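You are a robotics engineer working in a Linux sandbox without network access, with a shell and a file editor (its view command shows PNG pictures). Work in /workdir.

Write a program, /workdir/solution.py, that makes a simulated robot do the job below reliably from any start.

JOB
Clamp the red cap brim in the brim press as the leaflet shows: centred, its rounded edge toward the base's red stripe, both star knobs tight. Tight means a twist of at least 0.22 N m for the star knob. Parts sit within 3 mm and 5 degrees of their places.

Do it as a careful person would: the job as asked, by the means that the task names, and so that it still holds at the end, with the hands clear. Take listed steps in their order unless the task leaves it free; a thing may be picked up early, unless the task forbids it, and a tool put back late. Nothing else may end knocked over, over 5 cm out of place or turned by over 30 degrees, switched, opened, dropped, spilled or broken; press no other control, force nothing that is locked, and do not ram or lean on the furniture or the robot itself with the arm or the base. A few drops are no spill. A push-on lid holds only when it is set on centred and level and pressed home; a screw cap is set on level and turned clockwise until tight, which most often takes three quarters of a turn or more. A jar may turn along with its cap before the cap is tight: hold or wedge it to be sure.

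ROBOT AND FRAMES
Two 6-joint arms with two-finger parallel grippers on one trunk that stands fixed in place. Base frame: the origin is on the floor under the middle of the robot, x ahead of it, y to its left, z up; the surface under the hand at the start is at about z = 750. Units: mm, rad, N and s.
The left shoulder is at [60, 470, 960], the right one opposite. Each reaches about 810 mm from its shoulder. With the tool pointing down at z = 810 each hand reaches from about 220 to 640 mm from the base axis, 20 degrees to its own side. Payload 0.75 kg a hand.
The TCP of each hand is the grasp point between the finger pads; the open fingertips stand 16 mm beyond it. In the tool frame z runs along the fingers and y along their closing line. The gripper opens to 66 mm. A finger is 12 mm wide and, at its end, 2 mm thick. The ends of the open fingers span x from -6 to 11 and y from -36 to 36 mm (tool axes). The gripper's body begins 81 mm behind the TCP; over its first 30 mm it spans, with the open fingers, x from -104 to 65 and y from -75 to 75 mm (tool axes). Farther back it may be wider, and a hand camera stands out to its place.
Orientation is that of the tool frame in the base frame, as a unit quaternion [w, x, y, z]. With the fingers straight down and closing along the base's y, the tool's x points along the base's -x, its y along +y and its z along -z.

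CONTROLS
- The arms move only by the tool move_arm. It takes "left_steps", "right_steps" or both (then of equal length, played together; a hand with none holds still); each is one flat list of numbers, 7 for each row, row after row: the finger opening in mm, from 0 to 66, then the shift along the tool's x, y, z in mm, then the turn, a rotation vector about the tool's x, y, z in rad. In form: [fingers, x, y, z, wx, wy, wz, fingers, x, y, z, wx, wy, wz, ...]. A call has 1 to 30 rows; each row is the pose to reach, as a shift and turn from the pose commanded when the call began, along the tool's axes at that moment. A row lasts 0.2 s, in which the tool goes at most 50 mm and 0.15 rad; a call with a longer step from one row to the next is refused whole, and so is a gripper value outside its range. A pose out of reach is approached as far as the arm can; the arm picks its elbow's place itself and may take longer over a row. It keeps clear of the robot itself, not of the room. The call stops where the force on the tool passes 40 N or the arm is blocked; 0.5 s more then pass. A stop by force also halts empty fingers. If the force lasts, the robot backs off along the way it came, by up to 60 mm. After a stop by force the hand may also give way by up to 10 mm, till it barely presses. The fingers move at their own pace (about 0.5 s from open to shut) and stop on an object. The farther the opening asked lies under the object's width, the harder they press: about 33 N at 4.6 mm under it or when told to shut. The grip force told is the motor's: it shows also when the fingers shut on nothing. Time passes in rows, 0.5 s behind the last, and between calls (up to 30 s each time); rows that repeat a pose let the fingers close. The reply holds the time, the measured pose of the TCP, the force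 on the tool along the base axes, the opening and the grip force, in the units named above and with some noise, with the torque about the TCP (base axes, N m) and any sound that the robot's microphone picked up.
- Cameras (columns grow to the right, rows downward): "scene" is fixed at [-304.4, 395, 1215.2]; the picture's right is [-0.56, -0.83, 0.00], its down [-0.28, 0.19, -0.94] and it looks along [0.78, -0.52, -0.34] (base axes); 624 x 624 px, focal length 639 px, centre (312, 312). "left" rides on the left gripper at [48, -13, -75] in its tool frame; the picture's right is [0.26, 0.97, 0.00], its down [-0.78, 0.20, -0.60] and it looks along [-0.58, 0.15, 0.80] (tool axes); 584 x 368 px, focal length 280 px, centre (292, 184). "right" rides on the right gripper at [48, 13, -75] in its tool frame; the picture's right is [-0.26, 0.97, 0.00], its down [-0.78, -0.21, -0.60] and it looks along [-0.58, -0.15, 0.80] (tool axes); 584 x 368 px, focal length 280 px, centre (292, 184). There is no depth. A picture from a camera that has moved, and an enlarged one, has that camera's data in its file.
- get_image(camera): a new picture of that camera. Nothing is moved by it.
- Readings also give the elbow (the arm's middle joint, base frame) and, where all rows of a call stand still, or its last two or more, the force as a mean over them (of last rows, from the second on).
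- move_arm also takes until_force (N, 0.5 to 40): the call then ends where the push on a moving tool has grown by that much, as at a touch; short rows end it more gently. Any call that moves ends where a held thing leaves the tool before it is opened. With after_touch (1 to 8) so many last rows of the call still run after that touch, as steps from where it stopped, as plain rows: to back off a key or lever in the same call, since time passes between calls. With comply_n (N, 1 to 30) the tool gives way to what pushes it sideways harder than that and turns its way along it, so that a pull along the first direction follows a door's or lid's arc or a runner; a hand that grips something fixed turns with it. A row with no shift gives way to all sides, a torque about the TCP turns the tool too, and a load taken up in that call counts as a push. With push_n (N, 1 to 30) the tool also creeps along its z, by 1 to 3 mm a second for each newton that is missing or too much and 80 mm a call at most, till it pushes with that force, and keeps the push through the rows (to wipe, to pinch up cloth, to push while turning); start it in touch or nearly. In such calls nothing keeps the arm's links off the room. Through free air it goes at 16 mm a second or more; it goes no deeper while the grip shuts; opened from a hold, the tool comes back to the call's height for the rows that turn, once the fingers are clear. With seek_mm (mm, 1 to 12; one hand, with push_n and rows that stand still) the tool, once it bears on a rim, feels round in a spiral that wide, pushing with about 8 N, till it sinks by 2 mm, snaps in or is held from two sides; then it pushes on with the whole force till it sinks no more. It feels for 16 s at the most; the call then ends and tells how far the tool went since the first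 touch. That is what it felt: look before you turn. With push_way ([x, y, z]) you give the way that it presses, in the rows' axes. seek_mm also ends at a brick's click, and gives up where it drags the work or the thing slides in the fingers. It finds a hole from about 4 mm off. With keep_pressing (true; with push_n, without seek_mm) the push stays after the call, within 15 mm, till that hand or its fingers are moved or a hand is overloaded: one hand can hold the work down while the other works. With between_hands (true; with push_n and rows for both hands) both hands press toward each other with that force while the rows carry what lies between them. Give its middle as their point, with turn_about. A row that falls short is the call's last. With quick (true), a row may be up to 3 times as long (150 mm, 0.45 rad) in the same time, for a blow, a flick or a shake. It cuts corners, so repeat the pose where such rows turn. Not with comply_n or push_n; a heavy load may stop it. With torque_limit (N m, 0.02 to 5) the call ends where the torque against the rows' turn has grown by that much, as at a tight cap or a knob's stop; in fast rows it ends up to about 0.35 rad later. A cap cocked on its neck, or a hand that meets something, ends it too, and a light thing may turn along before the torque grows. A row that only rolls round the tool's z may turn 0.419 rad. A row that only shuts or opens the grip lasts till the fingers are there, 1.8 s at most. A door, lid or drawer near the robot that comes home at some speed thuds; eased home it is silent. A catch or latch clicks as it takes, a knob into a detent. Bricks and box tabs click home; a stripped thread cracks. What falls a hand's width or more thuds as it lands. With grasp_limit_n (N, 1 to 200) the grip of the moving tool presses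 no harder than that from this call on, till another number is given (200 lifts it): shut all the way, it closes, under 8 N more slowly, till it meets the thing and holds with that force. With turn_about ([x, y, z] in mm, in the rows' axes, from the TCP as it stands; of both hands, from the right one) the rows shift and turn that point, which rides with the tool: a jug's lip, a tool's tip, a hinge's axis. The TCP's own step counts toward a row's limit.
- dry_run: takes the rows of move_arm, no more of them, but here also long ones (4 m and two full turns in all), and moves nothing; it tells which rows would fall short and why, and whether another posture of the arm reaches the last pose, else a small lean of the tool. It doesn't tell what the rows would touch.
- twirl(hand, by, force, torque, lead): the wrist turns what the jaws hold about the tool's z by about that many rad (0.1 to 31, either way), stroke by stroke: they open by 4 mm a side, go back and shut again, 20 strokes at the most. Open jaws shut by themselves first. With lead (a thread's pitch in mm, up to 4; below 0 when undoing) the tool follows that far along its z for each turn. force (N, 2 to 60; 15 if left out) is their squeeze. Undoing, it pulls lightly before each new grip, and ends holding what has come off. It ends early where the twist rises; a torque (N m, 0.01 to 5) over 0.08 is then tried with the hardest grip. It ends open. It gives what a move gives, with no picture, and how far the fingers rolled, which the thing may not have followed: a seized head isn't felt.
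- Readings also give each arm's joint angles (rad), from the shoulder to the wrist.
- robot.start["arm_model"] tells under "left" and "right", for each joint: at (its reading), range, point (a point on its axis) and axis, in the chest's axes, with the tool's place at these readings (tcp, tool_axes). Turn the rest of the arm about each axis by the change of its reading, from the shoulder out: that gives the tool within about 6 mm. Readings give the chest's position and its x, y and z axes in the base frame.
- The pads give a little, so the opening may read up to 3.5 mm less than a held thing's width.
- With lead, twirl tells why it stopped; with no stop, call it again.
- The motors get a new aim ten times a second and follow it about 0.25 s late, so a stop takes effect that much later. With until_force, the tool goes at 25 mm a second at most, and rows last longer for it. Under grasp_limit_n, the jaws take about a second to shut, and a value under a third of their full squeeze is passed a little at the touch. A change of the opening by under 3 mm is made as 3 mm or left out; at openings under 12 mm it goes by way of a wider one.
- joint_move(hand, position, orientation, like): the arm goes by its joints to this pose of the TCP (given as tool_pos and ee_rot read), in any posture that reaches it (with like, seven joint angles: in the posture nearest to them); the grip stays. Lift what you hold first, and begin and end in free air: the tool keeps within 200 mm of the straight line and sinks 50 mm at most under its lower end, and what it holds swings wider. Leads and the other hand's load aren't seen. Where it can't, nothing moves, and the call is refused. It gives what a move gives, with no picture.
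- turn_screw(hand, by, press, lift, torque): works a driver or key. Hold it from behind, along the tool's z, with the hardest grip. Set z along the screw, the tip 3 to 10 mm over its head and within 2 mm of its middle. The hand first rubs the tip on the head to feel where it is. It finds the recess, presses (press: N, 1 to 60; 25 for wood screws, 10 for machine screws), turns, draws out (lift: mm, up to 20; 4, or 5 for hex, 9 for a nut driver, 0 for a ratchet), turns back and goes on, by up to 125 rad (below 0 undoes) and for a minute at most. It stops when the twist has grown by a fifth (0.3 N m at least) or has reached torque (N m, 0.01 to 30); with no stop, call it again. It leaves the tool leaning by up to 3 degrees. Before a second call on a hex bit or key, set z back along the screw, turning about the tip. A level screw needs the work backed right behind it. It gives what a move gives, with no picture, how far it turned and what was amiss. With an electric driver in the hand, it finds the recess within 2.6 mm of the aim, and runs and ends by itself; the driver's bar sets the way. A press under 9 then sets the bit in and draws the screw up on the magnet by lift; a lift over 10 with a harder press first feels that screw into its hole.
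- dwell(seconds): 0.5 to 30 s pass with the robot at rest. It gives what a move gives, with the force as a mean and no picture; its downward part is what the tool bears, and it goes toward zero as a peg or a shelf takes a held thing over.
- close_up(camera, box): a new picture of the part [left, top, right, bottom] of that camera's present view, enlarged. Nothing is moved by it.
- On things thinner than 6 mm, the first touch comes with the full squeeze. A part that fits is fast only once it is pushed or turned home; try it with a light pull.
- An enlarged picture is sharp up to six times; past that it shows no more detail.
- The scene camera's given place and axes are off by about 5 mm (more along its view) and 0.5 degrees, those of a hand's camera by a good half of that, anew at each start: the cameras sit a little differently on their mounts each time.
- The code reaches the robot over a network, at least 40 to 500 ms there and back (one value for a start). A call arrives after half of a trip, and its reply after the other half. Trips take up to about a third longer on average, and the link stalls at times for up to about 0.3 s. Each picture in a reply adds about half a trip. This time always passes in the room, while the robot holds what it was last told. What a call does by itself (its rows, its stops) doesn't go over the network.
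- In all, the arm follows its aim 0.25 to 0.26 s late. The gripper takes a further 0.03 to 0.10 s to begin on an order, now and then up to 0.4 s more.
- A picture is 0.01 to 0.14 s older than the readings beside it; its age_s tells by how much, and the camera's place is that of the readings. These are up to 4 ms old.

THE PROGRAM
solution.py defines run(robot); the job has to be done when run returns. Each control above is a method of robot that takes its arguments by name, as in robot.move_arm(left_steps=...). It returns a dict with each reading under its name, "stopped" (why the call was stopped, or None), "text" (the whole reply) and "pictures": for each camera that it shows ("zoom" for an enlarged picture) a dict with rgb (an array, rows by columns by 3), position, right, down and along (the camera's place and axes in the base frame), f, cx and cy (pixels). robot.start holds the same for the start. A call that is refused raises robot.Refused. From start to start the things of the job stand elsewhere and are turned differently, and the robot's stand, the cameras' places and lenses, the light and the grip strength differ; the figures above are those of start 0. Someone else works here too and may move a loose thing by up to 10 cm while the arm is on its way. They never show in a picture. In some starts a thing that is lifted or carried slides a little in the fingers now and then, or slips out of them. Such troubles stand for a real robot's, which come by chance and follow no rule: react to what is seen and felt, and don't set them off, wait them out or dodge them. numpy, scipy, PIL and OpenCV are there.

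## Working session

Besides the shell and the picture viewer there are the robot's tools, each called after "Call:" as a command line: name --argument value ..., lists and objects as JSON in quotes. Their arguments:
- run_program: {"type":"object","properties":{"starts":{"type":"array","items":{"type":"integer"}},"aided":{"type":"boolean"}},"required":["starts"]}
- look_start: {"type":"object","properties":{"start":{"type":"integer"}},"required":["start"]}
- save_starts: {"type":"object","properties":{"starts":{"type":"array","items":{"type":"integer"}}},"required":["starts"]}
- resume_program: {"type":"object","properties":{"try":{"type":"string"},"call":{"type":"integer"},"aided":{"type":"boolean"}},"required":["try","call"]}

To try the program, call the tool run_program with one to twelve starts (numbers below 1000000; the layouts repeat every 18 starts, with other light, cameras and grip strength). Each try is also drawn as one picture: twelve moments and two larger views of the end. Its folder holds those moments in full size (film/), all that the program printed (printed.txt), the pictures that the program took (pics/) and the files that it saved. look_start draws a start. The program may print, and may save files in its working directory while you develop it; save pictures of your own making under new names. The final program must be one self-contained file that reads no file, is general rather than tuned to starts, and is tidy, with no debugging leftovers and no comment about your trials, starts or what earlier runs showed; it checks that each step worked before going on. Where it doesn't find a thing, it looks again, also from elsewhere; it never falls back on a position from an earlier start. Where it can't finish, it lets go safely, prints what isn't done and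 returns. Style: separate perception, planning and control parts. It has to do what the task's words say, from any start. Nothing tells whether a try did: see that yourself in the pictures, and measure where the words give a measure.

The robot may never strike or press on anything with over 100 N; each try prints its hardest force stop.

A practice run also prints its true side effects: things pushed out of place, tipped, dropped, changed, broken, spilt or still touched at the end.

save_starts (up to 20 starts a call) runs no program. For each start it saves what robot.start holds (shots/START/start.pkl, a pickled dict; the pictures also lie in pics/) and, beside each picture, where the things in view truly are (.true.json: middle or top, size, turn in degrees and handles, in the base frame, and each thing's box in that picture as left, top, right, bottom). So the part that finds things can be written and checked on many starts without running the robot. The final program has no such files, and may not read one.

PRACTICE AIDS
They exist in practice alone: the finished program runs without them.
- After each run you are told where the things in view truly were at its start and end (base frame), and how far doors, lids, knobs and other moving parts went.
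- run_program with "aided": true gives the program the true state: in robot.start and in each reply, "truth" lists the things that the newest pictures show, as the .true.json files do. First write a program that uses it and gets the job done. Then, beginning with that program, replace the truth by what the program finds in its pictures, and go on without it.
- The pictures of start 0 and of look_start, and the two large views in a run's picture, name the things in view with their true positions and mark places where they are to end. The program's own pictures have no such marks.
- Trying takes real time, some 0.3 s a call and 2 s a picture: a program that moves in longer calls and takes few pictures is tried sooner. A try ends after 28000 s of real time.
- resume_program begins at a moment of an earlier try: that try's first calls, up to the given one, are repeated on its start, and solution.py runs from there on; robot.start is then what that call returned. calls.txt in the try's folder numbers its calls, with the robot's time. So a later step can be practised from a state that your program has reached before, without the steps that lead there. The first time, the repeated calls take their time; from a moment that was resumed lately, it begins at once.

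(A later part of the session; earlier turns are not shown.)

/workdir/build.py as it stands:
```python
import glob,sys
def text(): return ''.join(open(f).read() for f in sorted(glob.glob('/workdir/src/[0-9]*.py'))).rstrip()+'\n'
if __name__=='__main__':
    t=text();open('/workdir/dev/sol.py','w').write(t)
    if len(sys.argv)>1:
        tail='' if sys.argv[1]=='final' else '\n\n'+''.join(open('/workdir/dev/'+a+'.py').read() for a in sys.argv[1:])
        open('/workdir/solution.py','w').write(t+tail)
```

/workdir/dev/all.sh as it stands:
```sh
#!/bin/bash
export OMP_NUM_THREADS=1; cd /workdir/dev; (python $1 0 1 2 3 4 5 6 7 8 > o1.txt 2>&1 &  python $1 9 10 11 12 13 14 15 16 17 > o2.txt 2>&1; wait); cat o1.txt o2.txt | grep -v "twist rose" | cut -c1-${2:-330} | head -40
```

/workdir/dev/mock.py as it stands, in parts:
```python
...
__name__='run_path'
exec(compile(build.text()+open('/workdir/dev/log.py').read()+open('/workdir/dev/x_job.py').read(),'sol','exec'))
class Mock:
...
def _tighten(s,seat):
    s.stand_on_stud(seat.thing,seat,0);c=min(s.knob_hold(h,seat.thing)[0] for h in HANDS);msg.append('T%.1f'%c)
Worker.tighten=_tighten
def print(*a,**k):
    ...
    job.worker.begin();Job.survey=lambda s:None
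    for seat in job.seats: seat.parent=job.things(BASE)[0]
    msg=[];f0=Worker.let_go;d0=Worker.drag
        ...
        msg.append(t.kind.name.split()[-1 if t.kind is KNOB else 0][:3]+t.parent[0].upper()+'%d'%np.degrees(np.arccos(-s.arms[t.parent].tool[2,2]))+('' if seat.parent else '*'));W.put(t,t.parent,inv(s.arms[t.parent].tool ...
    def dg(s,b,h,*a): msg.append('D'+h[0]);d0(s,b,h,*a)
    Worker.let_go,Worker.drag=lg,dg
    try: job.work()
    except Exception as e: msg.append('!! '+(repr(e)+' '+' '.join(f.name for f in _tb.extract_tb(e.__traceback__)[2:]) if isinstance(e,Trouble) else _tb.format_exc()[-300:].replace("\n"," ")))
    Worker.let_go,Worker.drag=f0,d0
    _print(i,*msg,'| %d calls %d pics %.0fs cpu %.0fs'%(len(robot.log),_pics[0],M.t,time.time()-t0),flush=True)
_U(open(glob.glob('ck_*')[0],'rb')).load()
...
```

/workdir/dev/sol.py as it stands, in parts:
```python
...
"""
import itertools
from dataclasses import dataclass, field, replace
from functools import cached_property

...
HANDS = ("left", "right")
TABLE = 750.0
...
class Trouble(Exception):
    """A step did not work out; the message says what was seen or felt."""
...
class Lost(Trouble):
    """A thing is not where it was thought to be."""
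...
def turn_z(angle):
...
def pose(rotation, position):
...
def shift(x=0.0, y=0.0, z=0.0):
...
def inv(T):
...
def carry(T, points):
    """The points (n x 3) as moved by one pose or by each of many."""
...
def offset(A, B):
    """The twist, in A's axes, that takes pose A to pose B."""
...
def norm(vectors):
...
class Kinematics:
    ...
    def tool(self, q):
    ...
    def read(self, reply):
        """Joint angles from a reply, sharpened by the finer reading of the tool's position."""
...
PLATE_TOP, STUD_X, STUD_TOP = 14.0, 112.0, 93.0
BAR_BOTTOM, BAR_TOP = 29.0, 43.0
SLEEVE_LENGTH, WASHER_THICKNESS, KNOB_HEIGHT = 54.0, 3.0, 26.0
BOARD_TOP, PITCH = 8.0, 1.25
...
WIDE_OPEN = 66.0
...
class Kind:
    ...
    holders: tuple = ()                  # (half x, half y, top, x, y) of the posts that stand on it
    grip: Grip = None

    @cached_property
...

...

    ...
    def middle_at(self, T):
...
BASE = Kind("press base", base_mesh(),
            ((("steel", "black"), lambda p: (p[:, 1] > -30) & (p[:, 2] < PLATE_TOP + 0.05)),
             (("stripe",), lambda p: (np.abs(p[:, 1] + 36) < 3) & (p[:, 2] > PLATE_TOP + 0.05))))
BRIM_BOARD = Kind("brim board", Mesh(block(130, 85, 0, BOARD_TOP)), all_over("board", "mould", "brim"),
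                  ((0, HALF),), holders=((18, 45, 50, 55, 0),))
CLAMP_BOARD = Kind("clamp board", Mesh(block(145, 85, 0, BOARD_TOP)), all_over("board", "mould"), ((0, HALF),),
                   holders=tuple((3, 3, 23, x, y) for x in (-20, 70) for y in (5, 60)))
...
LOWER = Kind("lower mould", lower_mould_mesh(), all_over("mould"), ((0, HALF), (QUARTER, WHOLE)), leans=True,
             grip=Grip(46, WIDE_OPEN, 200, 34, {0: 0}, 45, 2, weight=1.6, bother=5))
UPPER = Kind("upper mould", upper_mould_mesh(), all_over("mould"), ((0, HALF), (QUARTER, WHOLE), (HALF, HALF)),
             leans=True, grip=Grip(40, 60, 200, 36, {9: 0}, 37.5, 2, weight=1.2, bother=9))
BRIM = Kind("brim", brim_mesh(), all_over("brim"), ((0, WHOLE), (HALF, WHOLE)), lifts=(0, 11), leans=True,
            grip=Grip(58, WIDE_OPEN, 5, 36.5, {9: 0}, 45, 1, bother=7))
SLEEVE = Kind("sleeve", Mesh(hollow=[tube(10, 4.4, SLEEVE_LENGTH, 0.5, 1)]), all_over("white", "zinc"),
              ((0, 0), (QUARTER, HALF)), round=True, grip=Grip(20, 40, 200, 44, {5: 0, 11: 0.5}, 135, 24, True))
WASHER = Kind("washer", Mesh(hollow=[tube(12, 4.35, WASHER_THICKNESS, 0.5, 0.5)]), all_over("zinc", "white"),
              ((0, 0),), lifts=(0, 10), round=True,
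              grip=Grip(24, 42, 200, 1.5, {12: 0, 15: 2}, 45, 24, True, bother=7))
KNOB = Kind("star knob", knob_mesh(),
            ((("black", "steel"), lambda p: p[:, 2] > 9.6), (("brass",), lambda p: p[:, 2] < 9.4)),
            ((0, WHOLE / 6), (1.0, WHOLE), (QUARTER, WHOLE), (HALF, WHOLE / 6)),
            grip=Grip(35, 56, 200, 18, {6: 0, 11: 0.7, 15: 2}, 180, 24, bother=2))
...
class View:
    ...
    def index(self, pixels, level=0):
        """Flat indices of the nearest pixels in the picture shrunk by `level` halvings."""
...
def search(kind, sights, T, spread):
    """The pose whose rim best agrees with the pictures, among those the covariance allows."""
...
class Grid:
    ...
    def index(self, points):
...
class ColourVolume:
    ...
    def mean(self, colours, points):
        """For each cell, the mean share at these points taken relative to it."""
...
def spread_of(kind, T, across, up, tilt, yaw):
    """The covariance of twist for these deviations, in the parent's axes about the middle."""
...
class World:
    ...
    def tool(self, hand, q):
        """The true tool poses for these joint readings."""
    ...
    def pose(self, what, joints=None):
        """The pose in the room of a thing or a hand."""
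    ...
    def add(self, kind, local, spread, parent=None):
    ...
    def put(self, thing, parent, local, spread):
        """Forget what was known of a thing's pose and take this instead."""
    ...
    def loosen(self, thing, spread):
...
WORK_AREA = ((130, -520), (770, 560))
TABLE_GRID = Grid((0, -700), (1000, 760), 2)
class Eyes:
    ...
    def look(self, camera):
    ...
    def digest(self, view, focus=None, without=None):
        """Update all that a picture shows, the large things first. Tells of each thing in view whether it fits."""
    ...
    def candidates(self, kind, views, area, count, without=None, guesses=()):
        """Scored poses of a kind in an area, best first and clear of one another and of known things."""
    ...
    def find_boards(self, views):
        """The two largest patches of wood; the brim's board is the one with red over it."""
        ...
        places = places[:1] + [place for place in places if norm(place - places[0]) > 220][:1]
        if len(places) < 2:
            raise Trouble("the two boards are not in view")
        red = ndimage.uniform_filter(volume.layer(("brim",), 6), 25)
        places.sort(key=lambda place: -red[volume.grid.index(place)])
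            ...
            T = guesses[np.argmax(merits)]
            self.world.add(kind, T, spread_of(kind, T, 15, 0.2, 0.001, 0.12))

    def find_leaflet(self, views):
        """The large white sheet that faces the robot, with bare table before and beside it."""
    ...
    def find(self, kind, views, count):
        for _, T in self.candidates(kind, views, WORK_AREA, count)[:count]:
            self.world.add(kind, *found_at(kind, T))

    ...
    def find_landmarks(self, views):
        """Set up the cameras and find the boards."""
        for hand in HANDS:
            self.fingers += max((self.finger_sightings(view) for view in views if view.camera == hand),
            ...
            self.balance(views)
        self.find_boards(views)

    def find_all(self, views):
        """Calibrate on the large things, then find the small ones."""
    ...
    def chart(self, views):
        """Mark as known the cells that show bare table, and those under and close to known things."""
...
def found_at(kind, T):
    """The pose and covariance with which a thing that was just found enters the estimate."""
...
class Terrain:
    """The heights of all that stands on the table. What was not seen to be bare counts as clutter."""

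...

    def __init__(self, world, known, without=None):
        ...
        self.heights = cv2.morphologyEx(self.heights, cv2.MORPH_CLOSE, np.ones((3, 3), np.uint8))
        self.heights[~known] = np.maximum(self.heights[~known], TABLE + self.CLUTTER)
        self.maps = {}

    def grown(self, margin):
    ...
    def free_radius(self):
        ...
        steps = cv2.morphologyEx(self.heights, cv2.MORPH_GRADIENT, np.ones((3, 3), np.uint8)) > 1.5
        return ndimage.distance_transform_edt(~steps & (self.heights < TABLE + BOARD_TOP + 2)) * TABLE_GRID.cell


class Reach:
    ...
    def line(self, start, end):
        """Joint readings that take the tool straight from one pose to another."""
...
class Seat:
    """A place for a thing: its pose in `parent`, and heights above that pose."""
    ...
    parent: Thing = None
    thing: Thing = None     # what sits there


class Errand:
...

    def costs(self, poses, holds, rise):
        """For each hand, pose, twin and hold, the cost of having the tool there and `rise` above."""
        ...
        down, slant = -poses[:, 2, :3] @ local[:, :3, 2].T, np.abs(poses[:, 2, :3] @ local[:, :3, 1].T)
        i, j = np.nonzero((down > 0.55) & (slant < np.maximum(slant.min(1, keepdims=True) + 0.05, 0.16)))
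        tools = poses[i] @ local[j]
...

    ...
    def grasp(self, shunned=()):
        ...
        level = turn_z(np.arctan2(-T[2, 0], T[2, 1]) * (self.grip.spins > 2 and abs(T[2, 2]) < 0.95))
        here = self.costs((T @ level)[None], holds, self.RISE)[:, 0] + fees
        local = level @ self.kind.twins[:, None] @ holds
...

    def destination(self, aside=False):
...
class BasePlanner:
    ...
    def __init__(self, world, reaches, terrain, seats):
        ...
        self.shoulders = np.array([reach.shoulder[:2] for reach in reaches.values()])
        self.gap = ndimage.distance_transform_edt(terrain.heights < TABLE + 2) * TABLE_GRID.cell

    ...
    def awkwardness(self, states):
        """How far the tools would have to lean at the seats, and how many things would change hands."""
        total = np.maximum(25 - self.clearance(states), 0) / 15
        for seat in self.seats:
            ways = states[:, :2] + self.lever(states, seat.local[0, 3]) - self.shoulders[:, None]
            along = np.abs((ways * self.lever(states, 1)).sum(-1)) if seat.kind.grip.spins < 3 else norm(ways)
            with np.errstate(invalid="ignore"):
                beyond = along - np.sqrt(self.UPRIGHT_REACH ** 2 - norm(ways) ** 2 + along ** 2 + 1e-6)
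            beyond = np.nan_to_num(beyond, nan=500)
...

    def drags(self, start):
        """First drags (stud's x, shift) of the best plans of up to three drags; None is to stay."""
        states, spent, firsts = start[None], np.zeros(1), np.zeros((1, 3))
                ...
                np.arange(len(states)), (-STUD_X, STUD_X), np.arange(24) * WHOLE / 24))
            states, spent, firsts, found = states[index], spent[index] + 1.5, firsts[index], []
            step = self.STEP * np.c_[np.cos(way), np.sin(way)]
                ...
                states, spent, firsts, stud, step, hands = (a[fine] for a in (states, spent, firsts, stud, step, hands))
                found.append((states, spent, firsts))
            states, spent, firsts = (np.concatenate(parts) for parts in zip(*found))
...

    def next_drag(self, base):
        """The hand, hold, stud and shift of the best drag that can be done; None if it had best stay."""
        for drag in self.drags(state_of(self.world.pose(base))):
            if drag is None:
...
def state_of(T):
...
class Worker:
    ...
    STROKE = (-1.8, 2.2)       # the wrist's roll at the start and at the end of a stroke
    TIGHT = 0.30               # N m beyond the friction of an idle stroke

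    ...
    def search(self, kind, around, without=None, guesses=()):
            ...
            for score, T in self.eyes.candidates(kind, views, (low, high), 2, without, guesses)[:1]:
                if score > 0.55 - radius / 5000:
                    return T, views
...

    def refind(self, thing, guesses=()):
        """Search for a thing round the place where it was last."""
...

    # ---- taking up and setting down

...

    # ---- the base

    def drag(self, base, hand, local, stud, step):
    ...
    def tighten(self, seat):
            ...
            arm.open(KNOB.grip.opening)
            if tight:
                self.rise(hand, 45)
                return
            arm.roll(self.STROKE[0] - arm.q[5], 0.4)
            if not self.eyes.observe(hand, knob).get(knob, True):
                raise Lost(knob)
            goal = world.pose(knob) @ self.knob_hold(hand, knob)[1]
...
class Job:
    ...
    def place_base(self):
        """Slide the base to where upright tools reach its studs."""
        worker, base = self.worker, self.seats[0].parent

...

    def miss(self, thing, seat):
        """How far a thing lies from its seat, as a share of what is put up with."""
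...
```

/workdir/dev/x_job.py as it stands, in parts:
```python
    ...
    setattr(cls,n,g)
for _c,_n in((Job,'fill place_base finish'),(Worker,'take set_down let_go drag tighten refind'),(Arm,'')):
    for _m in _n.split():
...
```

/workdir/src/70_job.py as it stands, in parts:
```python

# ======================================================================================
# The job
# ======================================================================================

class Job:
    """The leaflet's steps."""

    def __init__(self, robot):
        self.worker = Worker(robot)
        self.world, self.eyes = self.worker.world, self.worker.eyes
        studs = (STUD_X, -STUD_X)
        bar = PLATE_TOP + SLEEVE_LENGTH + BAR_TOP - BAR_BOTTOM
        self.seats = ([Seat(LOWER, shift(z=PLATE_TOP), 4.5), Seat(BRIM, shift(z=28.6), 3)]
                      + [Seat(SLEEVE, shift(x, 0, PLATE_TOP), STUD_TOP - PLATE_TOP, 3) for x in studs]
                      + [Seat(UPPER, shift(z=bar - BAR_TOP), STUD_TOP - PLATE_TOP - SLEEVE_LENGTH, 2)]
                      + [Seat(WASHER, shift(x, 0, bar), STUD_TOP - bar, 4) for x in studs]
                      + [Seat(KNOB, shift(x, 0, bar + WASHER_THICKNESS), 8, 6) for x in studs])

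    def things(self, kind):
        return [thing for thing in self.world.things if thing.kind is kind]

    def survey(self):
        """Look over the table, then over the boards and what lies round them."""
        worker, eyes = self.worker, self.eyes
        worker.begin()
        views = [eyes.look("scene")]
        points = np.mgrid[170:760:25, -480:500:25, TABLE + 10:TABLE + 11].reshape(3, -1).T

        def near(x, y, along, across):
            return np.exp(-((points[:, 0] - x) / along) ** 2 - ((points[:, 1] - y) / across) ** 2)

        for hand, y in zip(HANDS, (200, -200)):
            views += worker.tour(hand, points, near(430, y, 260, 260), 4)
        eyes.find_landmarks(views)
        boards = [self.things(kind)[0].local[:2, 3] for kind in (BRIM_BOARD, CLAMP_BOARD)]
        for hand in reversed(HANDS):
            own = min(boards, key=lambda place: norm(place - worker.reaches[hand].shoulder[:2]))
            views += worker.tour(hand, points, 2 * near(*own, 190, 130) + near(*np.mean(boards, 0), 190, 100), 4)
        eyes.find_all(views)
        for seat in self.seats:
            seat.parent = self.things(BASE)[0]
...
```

View /workdir/v/a.png

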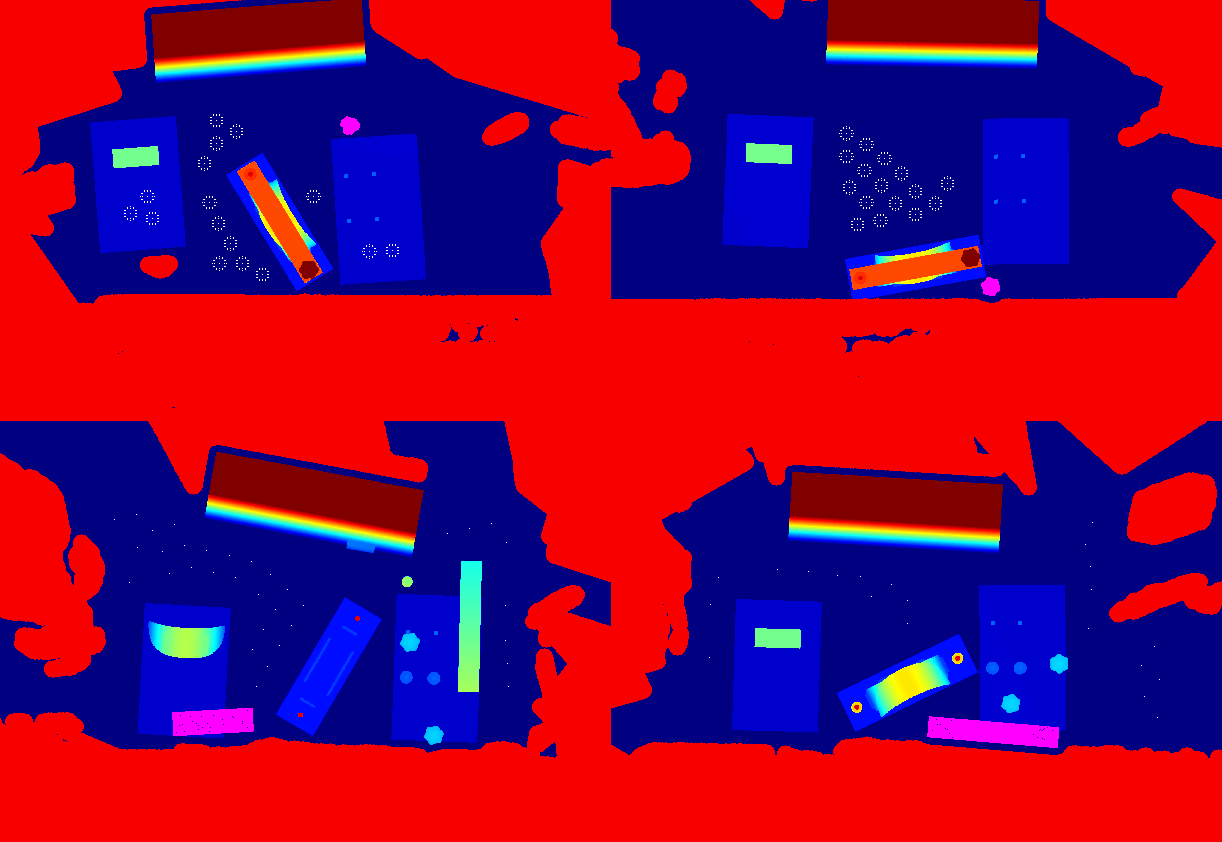

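```bash
cd /workdir && cat > dev/ed.py <<'E'
def sub(f,a,b,n=1):
    import glob
    f=glob.glob('/workdir/src/'+f+'*')[0] if f[0].isdigit() else f
    s=open(f).read(); assert s.count(a)>=1,(f,a); open(f,'w').write(s.replace(a,b) if n==0 else s.replace(a,b,n))
def cut(f,a,b,new):
    import glob
    f=glob.glob('/workdir/src/'+f+'*')[0] if f[0].isdigit() else f
    s=open(f).read();i=s.index(a);j=s.index(b,i+1) if b else len(s);open(f,'w').write(s[:i]+new+s[j:])
E
cd dev && python - <<'E'
from ed import *
sub('50','''    """The heights of all that stands on the table. What was not seen to be bare counts as clutter."""''','''    """The heights of all that stands on the table. Where it was not seen to be bare, it counts as cluttered."""''')
sub('50','''        self.heights[~known] = np.maximum(self.heights[~known], TABLE + self.CLUTTER)
        self.maps = {}
''','''        cluttered, columns = ~known, known.shape[1]
        near_edge = int(np.median(known[:, columns // 3:-columns // 3].argmax(0)))
        cluttered[:near_edge + 8] = False
        self.heights[cluttered] = np.maximum(self.heights[cluttered], TABLE + self.CLUTTER)
        self.known, self.maps = known, {}
''')
sub('50','''        return ndimage.distance_transform_edt(~steps & (self.heights < TABLE + BOARD_TOP + 2)) * TABLE_GRID.cell''','''        flat = self.known & ~steps & (self.heights < TABLE + BOARD_TOP + 2)
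        return ndimage.distance_transform_edt(flat) * TABLE_GRID.cell''')
sub('50','''distance_transform_edt(terrain.heights < TABLE + 2) * TABLE_GRID.cell''','''distance_transform_edt(terrain.known & (terrain.heights < TABLE + 2)) * TABLE_GRID.cell''')
sub('50','''    def costs(self, poses, holds, rise):''','''    def costs(self, poses, holds, rise, most_slant=0.16):''')
sub('50','''+ 0.05, 0.16)))''','''+ 0.05, most_slant)))''')
sub('50','''holds, self.RISE)[:, 0] + fees''','''holds, self.RISE, 0.5)[:, 0] + fees''')
sub('50','''        total = np.maximum(25 - self.clearance(states), 0) / 15
''','''        total = np.maximum(25 - self.clearance(states), 0) / 15
        backs = inv(shift(*states.T[:2]) @ turn_z(states[:, 2]))
        for thing in (thing for thing in self.world.things if thing.kind in (SLEEVE, KNOB) and not thing.parent):
            local = carry(backs, thing.kind.middle_at(thing.local)[None])[:, 0, :2]
            total += np.maximum(75 - norm(np.maximum(np.abs(local) - (130, 30), 0)), 0) / 15
''')
E
DBG=1 OMP_NUM_THREADS=1 ./all.sh mock.py 200 | grep -v "^ "
```

```text
0 Dr lowL14 briL14 sleR0 sleR0 uppR0 wasR0 wasR0 knoR0 T0.2 knoR0 T0.3 | 106 calls 60 pics 229s cpu 10s
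1 Dr Dr Dr lowL7* lowL14 briL14 sleR7 sleR52 uppR0 wasR0 wasR7 knoR0 T0.3 knoR0 T0.4 | 135 calls 73 pics 299s cpu 18s
2 Dl Dl lowL7 briL0 sleR22 sleR0 uppR0 wasR22 wasR0 knoR7* knoL0 T0.2 knoR0 T0.3 | 126 calls 69 pics 274s cpu 16s
3 Dl Dl Dl Dl Dl Dl Dl Dl Dl Dl !! Trouble('the press base would not go to its place') g place_base attempt | 105 calls 42 pics 211s cpu 13s
brim [425. 362. 793.] zaxis [ 0.03  0.28 -0.96] here [inf inf] seat [1.  1.1] stopovers 147 room [0 0 0 0 0 0 0] togo [1.  1.1] onward 8.0
4 Dr Dl lowL7 !no hand can bring the brim to its place !! Trouble('the brim would not go to its place') g fill attempt | 62 calls 32 pics 123s cpu 11s
5 Dl Dl lowL0 briL22* briR29 sleR14 sleR0 uppR0 wasR14 wasR0 knoR0* knoL0 T0.2 knoR0 T0.2 | 135 calls 74 pics 300s cpu 19s
6 Dr lowL7 briL7 sleR0 sleR0 uppR0 wasR0 wasR7 knoR0 T0.2 knoR22* knoR0 T0.4 | 117 calls 65 pics 253s cpu 12s
7 Dr Dl Dl lowL0 briL0 sleR0 sleR30 uppR7 wasR0 wasR22 knoR0 T0.3 knoL37* knoL10* knoL22* knoL0 T0.3 | 155 calls 83 pics 357s cpu 35s
8 Dr Dr Dr Dr lowL14 briL14 sleR0 sleR44 uppR0 wasR0 wasR0 knoR0 T0.2 knoR45* knoR10* knoR22* knoR0 T0.3 | 164 calls 87 pics 377s cpu 38s
sleeve [ 587. -108.  764.] zaxis [0.17 0.99 0.02] here [inf inf] seat [0. 0.] stopovers 82 room [720   0   0   0   0   0   0] togo [0. 0.] onward 3.0
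9 Dl lowL0 briL0 sleR7 !no hand can bring the sleeve to its place !! Trouble('the sleeve would not go to its place') g fill attempt | 82 calls 42 pics 216s cpu 15s
10 Dl Dr Dl lowL0 briL0 sleR0 sleR52* sleL0 uppR22 wasR0 wasL29 knoR0 T0.1 knoR15* knoL0 T0.4 | 155 calls 78 pics 384s cpu 21s
lower mould [343. 399. 780.] zaxis [-0.99  0.07 -0.12] here [inf inf] seat [0.2 1.2] stopovers 80 room [0 0 0 0 0 0 0] togo [0.2 1.2] onward 5.2
11 Dl !no hand can bring the lower mould to its  !! Trouble('the lower mould would not go to its place') g fill attempt | 39 calls 22 pics 71s cpu 8s
12 Dl Dl lowL7 briL0 sleR0 sleR22 uppR0 wasR0 wasR22 knoR0 T0.1 knoR7* knoL0 T0.1 | 126 calls 69 pics 282s cpu 16s
13 Dl lowL0 briL0 sleR0 sleR0 uppR0 wasR0 wasR0 knoR0 T0.3 knoR0 T0.3 | 106 calls 60 pics 235s cpu 9s
14 Dl Dr Dr lowL0 briL0 sleR0 sleR22 uppR0 wasR0 wasR14 knoR0 T0.2 knoR10* knoR22* knoL0 T0.3 | 146 calls 78 pics 330s cpu 23s
15 Dl Dl Dl lowL0 briL15* briR29 sleR29 sleR52 uppR7 wasR22 wasR0 knoR0* knoL0 T0.2 knoR0 T0.2 | 148 calls 78 pics 340s cpu 25s
16 Dl Dl lowL0 briL0 sleR0 sleR14 uppR0 wasR0 wasR14 knoR0 T0.2 knoR0* knoL0 T0.2 | 125 calls 69 pics 278s cpu 20s
sleeve [ 506. -519.  760.] zaxis [0.14 0.99 0.02] here [inf inf] seat [0. 0.] stopovers 78 room [712   0   0   0   0   0   0] togo [0. 0.] onward 3.0
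17 lowL0 briL0 sleR0* sleL0 !no hand can bring the sleeve to its place !! Trouble('the sleeve would not go to its place') g fill attempt | 66 calls 43 pics 133s cpu 24s
```

```bash
cd /workdir/dev && python - <<'E'
from ed import *
sub('50','''    def drags(self, start):
        """First drags (stud's x, shift) of the best plans of up to three drags; None is to stay."""''','''    def drags(self, start, fee):
        """First drags (stud's x, shift) of the best plans of up to three drags, each costing `fee`; None is to stay."""''')
sub('50','spent[index] + 1.5,','spent[index] + fee,')
sub('50','def next_drag(self, base):','def next_drag(self, base, fee):')
sub('50','self.drags(state_of(self.world.pose(base))):','self.drags(state_of(self.world.pose(base)), fee):')
cut('70','        worker, base = self.worker, self.seats[0].parent','    def miss(','''        worker, base, fees = self.worker, self.seats[0].parent, iter(1.5 * 1.4 ** np.arange(12))

        def step():
            drag = BasePlanner(self.world, worker.reaches, worker.terrain(base), self.seats).next_drag(base, next(fees))
            return drag is None or worker.drag(base, *drag)

        self.attempt(step, base, 12)

''')
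E
cat > u11.py <<'E'
import re,sys
E
sed -i "s|def dg(s,b,h,\*a): msg.append('D'+h\[0\]);d0(s,b,h,\*a)|def dg(s,b,h,*a): d0(s,b,h,*a);st=state_of(W.pose(b));msg.append('D'+h[0]+('(%.0f,%.0f,%.0f)'%(st[0],st[1],np.degrees(st[2])) if os.environ.get('DBG') else ''))|" mock.py;  DBG=1 OMP_NUM_THREADS=1 python mock.py 3 2>&1 | cut -c1-330 | grep -v "^ "
```

```text
3 Dl(421,39,-173) Dl(443,47,-176) Dl(421,39,-173) Dl(443,47,-176) Dl(421,40,-173) Dl(394,69,-155) lowR22 briL0 sleR7 sleL30 uppR22 wasR0 wasL15 knoR0 T0.2 knoR33* knoL15* knoL0 T0.2 | 183 calls 90 pics 414s cpu 32s
```

```bash
cd /workdir/dev && cat >> dbg.py <<'E'
_nd=BasePlanner.next_drag
def _next(s,base,fee):
    D=s.drags(state_of(s.world.pose(base)),fee)
    if os.environ['DBG']=='2': _print(state_of(s.world.pose(base)).round(1),[None if d is None else (int(d[0]),*d[1].round().astype(int).tolist(),(s.hold(base,*d) or '-')[0][0]) for d in D[:7]])
    return _nd(s,base,fee)
BasePlanner.next_drag=_next
E
DBG=2 OMP_NUM_THREADS=1 python mock.py 3 2>&1 | cut -c1-250 | grep -v "^ "
```

```text
[474.3  55.9   3.1] [(112, -42, -24, 'l'), (112, -46, -12, 'l'), (112, -58, -16, 'l'), (112, -48, 0, 'l'), (112, -46, 12, 'l'), (112, -58, 16, 'l'), (112, -70, 19, 'l')]
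[421.2  39.5  -3. ] [(112, 10, 6, 'l'), (-112, -6, 23, 'l'), (-112, 0, 108, 'l'), (-112, -24, 42, 'l'), (-112, -18, 31, 'l'), (112, 8, 8, 'l'), (-112, -8, 8, 'l')]
[442.8  46.6  -3.1] [(112, -10, -6, 'l'), (112, -12, 0, 'l'), (112, -23, 6, 'r'), (112, -24, 0, 'l'), (112, -23, -6, 'l'), (112, -17, 17, 'r'), (112, -35, 9, 'r')]
[421.1  39.5  -3. ] [(112, 10, 6, 'l'), (-112, -6, 23, 'l'), (-112, 0, 108, 'l'), (-112, -24, 42, 'l'), (-112, -18, 31, 'l'), (112, 8, 8, 'l'), (-112, -12, 21, 'l')]
[442.8  46.6  -3.1] [(112, -10, -6, 'l'), (112, -12, 0, 'l'), (112, -23, 6, 'r'), (112, -21, -12, 'l'), (112, -23, -6, 'l'), (112, -24, 0, 'l'), (112, -17, 17, 'r')]
[421.1  39.5  -3. ] [(-112, -30, 52, 'l'), (-112, -19, 70, 'l'), (-112, -22, 81, 'l'), (112, 10, 6, 'l'), (-112, -6, 23, 'l'), (-112, 0, 108, 'l'), (-112, -24, 42, 'l')]
[394.3  68.6  -2.7] [None, (-112, 0, 12, 'l'), (-112, -3, 12, 'l'), (-112, -6, 23, 'l'), (-112, 0, 24, 'l'), (-112, 6, 10, 'l'), (-112, -9, 35, 'l')]
3 Dl(421,39,-173) Dl(443,47,-176) Dl(421,39,-173) Dl(443,47,-176) Dl(421,40,-173) Dl(394,69,-155) lowR22 briL0 sleR7 sleL30 uppR22 wasR0 wasL15 knoR0 T0.2 knoR33* knoL15* knoL0 T0.2 | 183 calls 90 pics 414s cpu 39s
```

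```bash
cd /workdir/dev && python - <<'E'
from ed import *
sub('50','''                found.append((states, spent, firsts))''','''                found += [(states, spent, firsts)] * (count > 2)''')
sub('40','''        for _, T in self.candidates(kind, views, WORK_AREA, count)[:count]:
            self.world.add(kind, *found_at(kind, T))''','''        for score, T in self.candidates(kind, views, WORK_AREA, count)[:count]:
            if score > kind.least_score:
                self.world.add(kind, *found_at(kind, T))''')
sub('25','''    grip: Grip = None
''','''    least_score: float = 0.55            # with which a candidate is believed
    grip: Grip = None
''')
sub('25','''(p[:, 2] > PLATE_TOP + 0.05))))''','''(p[:, 2] > PLATE_TOP + 0.05))), least_score=0.4)''')
sub('65','''if score > 0.55 - radius / 5000:''','''if score > kind.least_score - radius / 7000:''')
cut('65','    def refind(','    # ---- taking up','''    def find(self, kind, around):
        T, views = self.search(kind, around)
        self.world.add(kind, *found_at(kind, T))
        self.review(views)

    def refind(self, thing, guesses):
        """Search for a thing round the place where it was last."""
        T, views = self.search(thing.kind, thing.kind.middle_at(self.world.pose(thing)), thing, guesses)
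        self.world.put(thing, None, *found_at(thing.kind, T))
        self.review(views)

    def review(self, views):
        for view in views:
            self.eyes.digest(view)
        self.eyes.chart(views)

''')
sub('65','TIGHT = 0.30 ','TIGHT = 0.32 ')
sub('65','''            if tight:
                self.rise(hand, 45)
                return
''','''            if tight:
                self.rise(hand, 45)
                if self.way_off(seat, knob)[2] > 3.5:
                    raise Trouble("the star knob is stiff before it is down")
                return True
''')
sub('65','''    # ---- the base
''','''    def drop_off(self, hand):
        """As a last resort, lower what the hand holds until it touches, and let go."""
        arm = self.arms[hand]
        goal = shift(z=TABLE + 15 - arm.tool[2, 3]) @ arm.tool
        with suppress(Trouble):
            path = self.reaches[hand].line(arm.tool, goal)
            arm.float_through(path, until_force=12)
        self.world.things.remove(arm.held)
        arm.open(WIDE_OPEN)
        self.rise(hand, 90)

    # ---- the base
''')
sub('00','import itertools\n','import itertools\nfrom contextlib import suppress\n')
sub('50','''    thing: Thing = None     # what sits there
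''','''    thing: Thing = None     # what sits there
    done: bool = False
''')
open('/workdir/src/70_job.py','w').write('''

# ======================================================================================
# The job
# ======================================================================================

class Job:
    """The leaflet's steps."""

    def __init__(self, robot):
        self.worker = Worker(robot)
        self.world, self.eyes = self.worker.world, self.worker.eyes
        studs = (STUD_X, -STUD_X)
        bar = PLATE_TOP + SLEEVE_LENGTH + BAR_TOP - BAR_BOTTOM
        self.seats = ([Seat(LOWER, shift(z=PLATE_TOP), 4.5), Seat(BRIM, shift(z=28.6), 3)]
                      + [Seat(SLEEVE, shift(x, 0, PLATE_TOP), STUD_TOP - PLATE_TOP, 3) for x in studs]
                      + [Seat(UPPER, shift(z=bar - BAR_TOP), STUD_TOP - PLATE_TOP - SLEEVE_LENGTH, 2)]
                      + [Seat(WASHER, shift(x, 0, bar), STUD_TOP - bar, 4) for x in studs]
                      + [Seat(KNOB, shift(x, 0, bar + WASHER_THICKNESS), 8, 6) for x in studs])
        self.base_placed_at = None

    @property
    def base(self):
        return self.things(BASE)[0]

    def things(self, kind):
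        return [thing for thing in self.world.things if thing.kind is kind]

    def seats_for(self, kind):
        return [seat for seat in self.seats if seat.kind is kind]

    def errand(self, thing, seat):
        return Errand(self.world, self.worker.reaches, self.worker.terrain(thing), thing, seat)

    # ---- trouble

    def attempt(self, step, subject, tries):
        """Repeat a step until it reports success, setting things right after each trouble."""
        trouble = None
        for _ in range(tries):
            try:
                if trouble:
                    self.recover(trouble, subject)
                trouble = None
                if step():
                    return
            except Trouble as new:
                print(f"Trouble: {new}.")
                trouble = new
        raise Trouble(f"the {subject.kind.name} would not go to its place")

    def recover(self, trouble, thing):
        """Get the hand clear, and see where the thing is now."""
        worker = self.worker
        lost = thing.parent in HANDS and not worker.feel(thing)
        if worker.busy:
            worker.back_off(thing.kind.grip.opening if thing.kind.grip else BasePlanner.OPENING)
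        if isinstance(trouble, Lost):
            thing, lost = trouble.thing, True
        if lost or (thing.parent not in HANDS and not worker.look_at(thing, 2)):
            seats = [self.base.local @ seat.local @ shift(z=height) for seat in self.seats_for(thing.kind)
                     for height in ((1, 7) if thing.kind is KNOB else (0,))]
            worker.refind(thing, [self.world.pose(thing)] + seats)

    # ---- checks

    def miss(self, thing, seat):
        """How far a thing lies from its seat, as a share of what is put up with."""
        misses = offset(self.base.local @ seat.local, self.world.pose(thing) @ thing.kind.twins)
        miss = misses[norm(misses[:, 3:]).argmin()]
        print("   miss", thing.kind.name, miss[:3].round(1), np.degrees(miss[3:]).round(1))
        turn = norm(miss[3:]) / 0.07 if thing.kind.grip.spins < 3 else norm(miss[3:5]) / 0.25
        return max(norm(miss[:2]) / 2.5, miss[2] / (2.5 + seat.entry * (thing.kind is KNOB)), -miss[2] / 4, turn)

    def sits(self, thing, seat, share=1.0):
        """Whether a thing sits in its seat; the brim and doubtful cases are measured from two more sides."""
        miss = self.miss(thing, seat)
        if miss < 3 and (thing.kind is BRIM or miss > 0.8 * share):
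            self.world.loosen(thing, spread_of(thing.kind, thing.local, 1.5, 1.5, 0.02, 0.02))
            if not self.worker.look_at(thing, 2):
                raise Lost(thing)
            miss = self.miss(thing, seat)
        return miss < share

    def check_brim(self):
        """The brim lies loose until the knobs are on. If it has been pushed, uncover it to put it right."""
        brim, upper = self.seats_for(BRIM) + self.seats_for(UPPER)

        def step():
            brim.done = self.sits(brim.thing, brim, 1.1 if upper.done else 0.9)
            return True

        self.attempt(step, brim.thing, 3)
        if not brim.done and upper.done:
            upper.done = False
            self.attempt(lambda: self.move(upper.thing, upper, [], aside=True), upper.thing, 4)

    # ---- the steps

    def survey(self):
        """Look over the table, then over the boards and what lies round them, then for what is still missing."""
        worker, eyes = self.worker, self.eyes
        worker.begin()
        views = [eyes.look("scene")]
        points = np.mgrid[170:760:25, -480:500:25, TABLE + 10:TABLE + 11].reshape(3, -1).T

        def near(x, y, along, across):
            return np.exp(-((points[:, 0] - x) / along) ** 2 - ((points[:, 1] - y) / across) ** 2)

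        for width in (260, 500):
            for hand, y in zip(HANDS, (200, -200)):
                views += worker.tour(hand, points, near(430, y, width, width), 4)
            if eyes.find_landmarks(views):
                break
        else:
            raise Trouble("the two boards are nowhere to be seen")
        boards = [self.things(kind)[0].local[:3, 3] for kind in (BRIM_BOARD, CLAMP_BOARD)]
        between = np.mean(boards, 0)
        for hand in reversed(HANDS):
            own = min(boards, key=lambda place: norm(place - worker.reaches[hand].shoulder))
            views += worker.tour(hand, points, 2 * near(*own[:2], 190, 130) + near(*between[:2], 190, 100), 4)
        eyes.find_all(views)
        if not self.things(BASE):
            worker.find(BASE, between)
        for seat in self.seats:
            seat.parent = self.base
            if len(self.things(seat.kind)) < len(self.seats_for(seat.kind)):
                worker.find(seat.kind, boards[seat.kind not in (LOWER, BRIM)])
            seat.thing = self.things(seat.kind)[self.seats_for(seat.kind).index(seat)]

    def place_base(self):
        """Slide the base to where upright tools reach its studs."""
        worker, base, fees = self.worker, self.base, iter(1.5 * 1.4 ** np.arange(12))

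        def step():
            drag = BasePlanner(self.world, worker.reaches, worker.terrain(base), self.seats).next_drag(base, next(fees))
            return drag is None or worker.drag(base, *drag)

        self.attempt(step, base, 12)
        self.base_placed_at = base.local

    def move(self, thing, seat, shunned, aside=False):
        """Take a thing up and set it down, in its seat or on the way there."""
        worker = self.worker
        if thing.parent not in HANDS:
            hand, local = self.errand(thing, seat).grasp(shunned)
            shunned.append(self.world.pose(thing) @ local)
            worker.take(hand, thing, local)
        place = self.errand(thing, seat).destination(aside)
        worker.set_down(thing, place)
        worker.let_go(thing, place)
        return True

    def fill(self, seat):
        """Bring a thing to its seat and see that it sits there."""
        thing, shunned, held = seat.thing, [], []

        def step():
            held.append(thing.parent in HANDS)
            if seat.kind is LOWER and norm(offset(self.base_placed_at, self.base.local)[:3]) > 20:
                if held[-1]:
                    self.move(thing, seat, shunned, aside=True)
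                self.place_base()
                return False
            share = 0.7 if thing.kind is BRIM and len(held) < 4 else 1
            if not held[-1] and self.sits(thing, seat, share):
                return True
            self.move(thing, seat, shunned, aside=held[-2:] == [True, True])
            return self.sits(thing, seat, share)

        self.attempt(step, thing, 14)
        if thing.parent is not seat.parent:
            local = inv(self.base.local) @ self.world.pose(thing)
            self.world.put(thing, self.base, local, spread_of(thing.kind, local, 1, 1, 0.02, 0.02))

    def screw_on(self, seat):
        self.fill(seat)
        self.attempt(lambda: self.worker.tighten(seat) if self.miss(seat.thing, seat) < 2 else self.fill(seat),
                     seat.thing, 5)

    def inspect(self):
        """Look the finished press over; a step counts as done only if its thing still sits."""
        for seat in self.seats:
            self.world.loosen(seat.thing, spread_of(seat.kind, seat.thing.local, 1, 0.5, 0.01, 0.01))
        self.worker.look_at(self.base, 3)
        for seat in self.seats:
            seat.done = self.miss(seat.thing, seat) < 1.2

    def work(self):
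        self.survey()
        self.place_base()
        for _ in range(2 * len(self.seats)):
            seat = next((seat for seat in self.seats if not seat.done), None)
            if seat is None:
                return self.inspect()
            if seat.kind is KNOB:
                self.screw_on(seat)
            else:
                self.fill(seat)
            seat.done = True
            if seat in (self.seats_for(SLEEVE)[-1], self.seats_for(UPPER)[0]):
                self.check_brim()

    def leave(self):
        """Put down what is still held and take the hands away."""
        worker = self.worker
        for seat in self.seats:
            with suppress(Trouble):
                if seat.thing and worker.feel(seat.thing):
                    self.move(seat.thing, seat, [], aside=True)
            with suppress(Trouble):
                if seat.thing and worker.feel(seat.thing):
                    worker.drop_off(seat.thing.parent)
        for _ in range(2):
            with suppress(Trouble):
                if worker.busy:
                    worker.back_off(WIDE_OPEN)
            with suppress(Trouble):
                worker.park()


def run(robot):
    job = Job(robot)
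    try:
        job.work()
    except (Trouble, ValueError) as trouble:
        print(f"Giving up: {trouble}.")
    job.leave()
    undone = [seat.kind.name for seat in job.seats if not seat.done]
    print("Not done: " + ", ".join(undone) + "." if undone else "The brim is clamped.")
''')
sub('40','''        if len(places) < 2:
            raise Trouble("the two boards are not in view")
''','''        if len(places) < 2:
            return False
''')
sub('40','''            self.world.add(kind, T, spread_of(kind, T, 15, 0.2, 0.001, 0.12))
''','''            self.world.add(kind, T, spread_of(kind, T, 15, 0.2, 0.001, 0.12))
        return True
''')
sub('40','''        """Set up the cameras and find the boards."""
''','''        """Set up the cameras and find the boards. Gives whether both were found."""
        self.fingers = []
''')
sub('40','''        self.find_boards(views)''','''        return self.find_boards(views)''')
sub('65','''        self.world.things.remove(arm.held)
''','''        thing = arm.held
        self.world.put(thing, None, *found_at(thing.kind, self.world.pose(thing)))
''')
sub('x_job.py','''        job.work()
    except Exception:''','''        try: job.work()
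        except Trouble as e: print('Giving up:',e)
        job.leave();print('undone',[s.kind.name for s in job.seats if not s.done])
    except Exception:''')
sub('x_job.py',"(Job,'fill place_base finish')","(Job,'fill place_base check_brim inspect')")
sub('mock.py',"for seat in job.seats: seat.parent=job.things(BASE)[0]","for seat in job.seats: seat.parent=job.base;seat.thing=job.things(seat.kind)[job.seats_for(seat.kind).index(seat)]")
sub('mock.py',"msg.append('T%.1f'%c)","msg.append('T%.1f'%c);return True")
sub('mock.py',"try: job.work()","try: job.work();job.leave()")
E
cd .. ; python build.py log x_job; cd dev;  OMP_NUM_THREADS=1 python mock.py 0 3 2>&1 | cut -c1-350
```

```text
0 Dr lowL14 briL14 sleR0 sleR0 uppR0 wasR0 wasR0 knoR0 T0.2 knoR0 T0.3 | 114 calls 67 pics 255s cpu 17s
3 Dl Dl Dl lowR22 briL0 sleR7 sleL30 uppR22 wasR0 wasL15 knoR0 T0.2 knoR33* knoR29* knoL0 T0.1 | 162 calls 85 pics 392s cpu 30s
```

Call:
run_program --starts '[55,56,57,58,59,60]' --aided true

```text
start 55: the simulator could not run this start; take another

start 56: the simulator could not run this start; take another

start 57: the simulator could not run this start; take another

start 58: the simulator could not run this start; take another

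start 59: the simulator could not run this start; take another

start 60: the simulator could not run this start; take another
```

```bash
cd /workdir; ls runs | tail -8; tail -5 /tmp/mon.txt; wc -l /tmp/mon.txt; sort -k2 -n /tmp/mon.txt | tail -2; for d in runs/020*; do echo $d; ls $d | head -5; tail -2 $d/trace.txt | cut -c1-150; done 2>&1 | head -40
```

```text
018_start36
019_start36
020_start55
020_start56
020_start57
020_start58
020_start59
020_start60
runs/020_start55
pics
printed.txt
solution.py
trace.txt
[40 97s] cand lower mould 88@[395, 308, 780] 49@[424, -339, 776]
[40 97s] cand upper mould 76@[476, -344, 781] 32@[357, -345, 777]
runs/020_start56
pics
printed.txt
solution.py
trace.txt
[39 108s]   at left [ 451.1  230.  1012. ] miss [ 1.1 -0.   2. ] tilt 29 F [6.8, -2.0, 1.5] op 66.0
[40 108s] cand press base 62@[399, 67, 796] 21@[683, -23, 802]
runs/020_start57
pics
printed.txt
solution.py
trace.txt
[39 110s] cand lower mould 95@[363, 343, 784] 43@[447, -179, 776]
[39 110s] cand upper mould 73@[424, -178, 780] 37@[372, -181, 780]
runs/020_start58
pics
printed.txt
solution.py
trace.txt
[38 85s] cand lower mould 75@[263, 394, 784] 45@[346, -192, 772]
[38 85s] cand upper mould 80@[370, -193, 780] 37@[296, -193, 780]
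runs/020_start59
pics
printed.txt
solution.py
trace.txt
[40 99s] cand lower mould 87@[333, 297, 783] 58@[440, -276, 777]
[40 99s] cand upper mould 82@[391, -282, 781] 47@[367, -292, 776]
runs/020_start60
pics
printed.txt
solution.py
trace.txttail: cannot open '/tmp/mon.txt' for reading: No such file or directory
wc: /tmp/mon.txt: No such file or directory
sort: cannot read: /tmp/mon.txt: No such file or directory
```

```bash
cd /workdir/dev && cat dv.py u5.py; free -m; cat /sys/fs/cgroup/memory.max /sys/fs/cgroup/memory.events 2>/dev/null; uptime; ps aux | grep -c mon.sh
```

```text
"""dev helpers"""
from sol import *
import pickle,glob,json,os,sys,time
np.set_printoptions(precision=2,suppress=True,linewidth=220)
def load(run):
    run=run if run[0]=='/' else '/workdir/runs/'+run
    log=pickle.load(open(run+'/log.pkl','rb'))
    fs=sorted([f for f in glob.glob(run+'/pics/*.png') if not f.split('/')[-1].startswith('000_')],key=lambda f:int(f.split('/')[-1].split('_')[0]))
    k=0
    for c,p in log[0][2]['pictures'].items(): p['file']=run+f'/pics/000_{c}.png'
    for e in log[1:]:
        for c,p in e[2]['pictures'].items(): p['file']=fs[k]; k+=1
    return log
def rgb(p): return cv2.imread(p['file'])[:,:,::-1].copy()
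def save(ims,out='a',cols=2):
    h=max(i.shape[0] for i in ims);w=max(i.shape[1] for i in ims);M=np.zeros((h*((len(ims)+cols-1)//cols),w*cols,3),'uint8')
    for k,i in enumerate(ims): M[k//cols*h:k//cols*h+i.shape[0],k%cols*w:k%cols*w+i.shape[1]]=i
    cv2.imwrite(f'/workdir/v/{out}.png',M[:,:,::-1])
NAMES={'press base':BASE,'brim board':BRIM_BOARD,'clamp board':CLAMP_BOARD,'lower mould':LOWER,'upper mould':UPPER,'cap brim':BRIM,'stop sleeve':SLEEVE,'washer':WASHER,'star knob':KNOB,'brim press leaflet':LEAFLET}
SURVEYS=[f'009_start{i}' for i in range(18,27)]+[f'010_start{i}' for i in range(27,36)]
def truth_of(log):
    out=[]
    for e in log:
        for t in e[2].get('truth',[]):
            if 'yaw' in t and not any(o['name']==t['name'] and norm(np.subtract(o['centre'],t['centre']))<15 for o in out): out.append(t)
    return out
def truth_pose(t):
    k=NAMES[t['name']];yaw=np.radians(t['yaw'])+{BRIM_BOARD:np.pi/2,CLAMP_BOARD:np.pi/2,KNOB:np.pi/6}.get(k,0)
    if t['tilt'] not in(0,180): return None
    return k.resting(np.radians(t['tilt']),yaw,*t['centre'][:2],t['foot_top_z'][0])
def views_of(log,eyes):
    last=log[0][2];out=[]
    for i,e in enumerate(log):
        r=e[2]
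        if 'left_opening' in r: last=r
        if i and e[0] in('get_image','close_up'):
            p=list(r['pictures'].values())[0];v=eyes.view_of(e[1]['camera'],dict(p,rgb=rgb(p)),last);v.i=i;v.file=p['file'];out.append(v)
    return out
def overlay(eyes,v,scale=1,gain=1.5,things=None):
    im=cv2.resize(np.clip(v.rgb*gain,0,255).astype('uint8'),None,fx=scale,fy=scale,interpolation=cv2.INTER_CUBIC)
    for t in things or eyes.world.things:
        o=Outline(t.kind,eyes.world.pose(t,v.joints),eyes.sight(v,t),1500)
        ok=v.is_free(o.pixels)
        for (x,y),r in zip((o.pixels[ok]+.5)*scale,o.rim[ok]): im[int(y),int(x)]=(0,255,0) if r else (0,255,255)
    return im
from dv import *
def err(W,t,tr):
    T=W.pose(t);c=t.kind.middle_at(T);best=min([x for x in tr if NAMES.get(x['name']) is t.kind],key=lambda x:norm(x['centre'][:2]-c[:2]),default=None)
    return (c[:2]-best['centre'][:2],best) if best else (None,None)
def judge(W,tr):
    bad=[];d=np.median([err(W,t,tr)[0] for t in W.things if err(W,t,tr)[1]],0)
    for t in W.things:
        e,b=err(W,t,tr)
        if b is None: continue
        e=e-d;T=W.pose(t);tilt=np.degrees(np.arccos(T[2,2]));z=carry(T,t.kind.mesh.vertices)[:,2].max()
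        if t.kind is LEAFLET: e=(T[:2,3]-b['centre'][:2]-d)/2
        dyaw=abs(wrap(heading(T[:3,0])-np.radians(b['yaw']))) if t.kind in(BASE,BRIM,LEAFLET) else 0
        if norm(e)>8 or abs(tilt-b['tilt'])>6 or dyaw>.1 or (abs(z-b['foot_top_z'][1])>7 and 'board' not in t.kind.name): bad.append((t.kind.name,e.round().tolist(),round(tilt),b['tilt'],round(z),b['foot_top_z']))
    return bad
def survey(run,verbose=False):
    log=load(run);W=World(log[0][2]);E=Eyes(None,W);V=views_of(log,E);tr=truth_of(log);t0=time.time();msg=[run.split('start')[1]]
    c0=E.candidates
    def cand(k,v,a,n,**kw):
        C=c0(k,v,a,n,**kw);msg.append(k.name[:3]+' '+'/'.join('%d'%(100*c[0]) for c in C[:n+1]));return C
    E.candidates=cand
    E.find_landmarks(V);E.find_all(V)
    print(*msg,'%.0fs'%(time.time()-t0),len(W.things),judge(W,tr),flush=True)
    return W,E,V
if __name__=='__main__':
    for a in sys.argv[1:]:
        W,E,V=survey(SURVEYS[int(a)])
        pickle.dump((W.errors,[(t.kind.name,t.local) for t in W.things],E.tables),open('cal_%s.pkl'%a,'wb'));np.save('known_%s.npy'%a,np.packbits(E.known))
    if len(sys.argv)==2: save([overlay(E,v) for v in V[1:5]+V[7:11]])
               total        used        free      shared  buff/cache   available
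Mem:            3984         302        3745          13         121        3682
Swap:              0           0           0
 12:47:35 up  5:07,  0 users,  load average: 9.81, 15.60, 10.03
1
```

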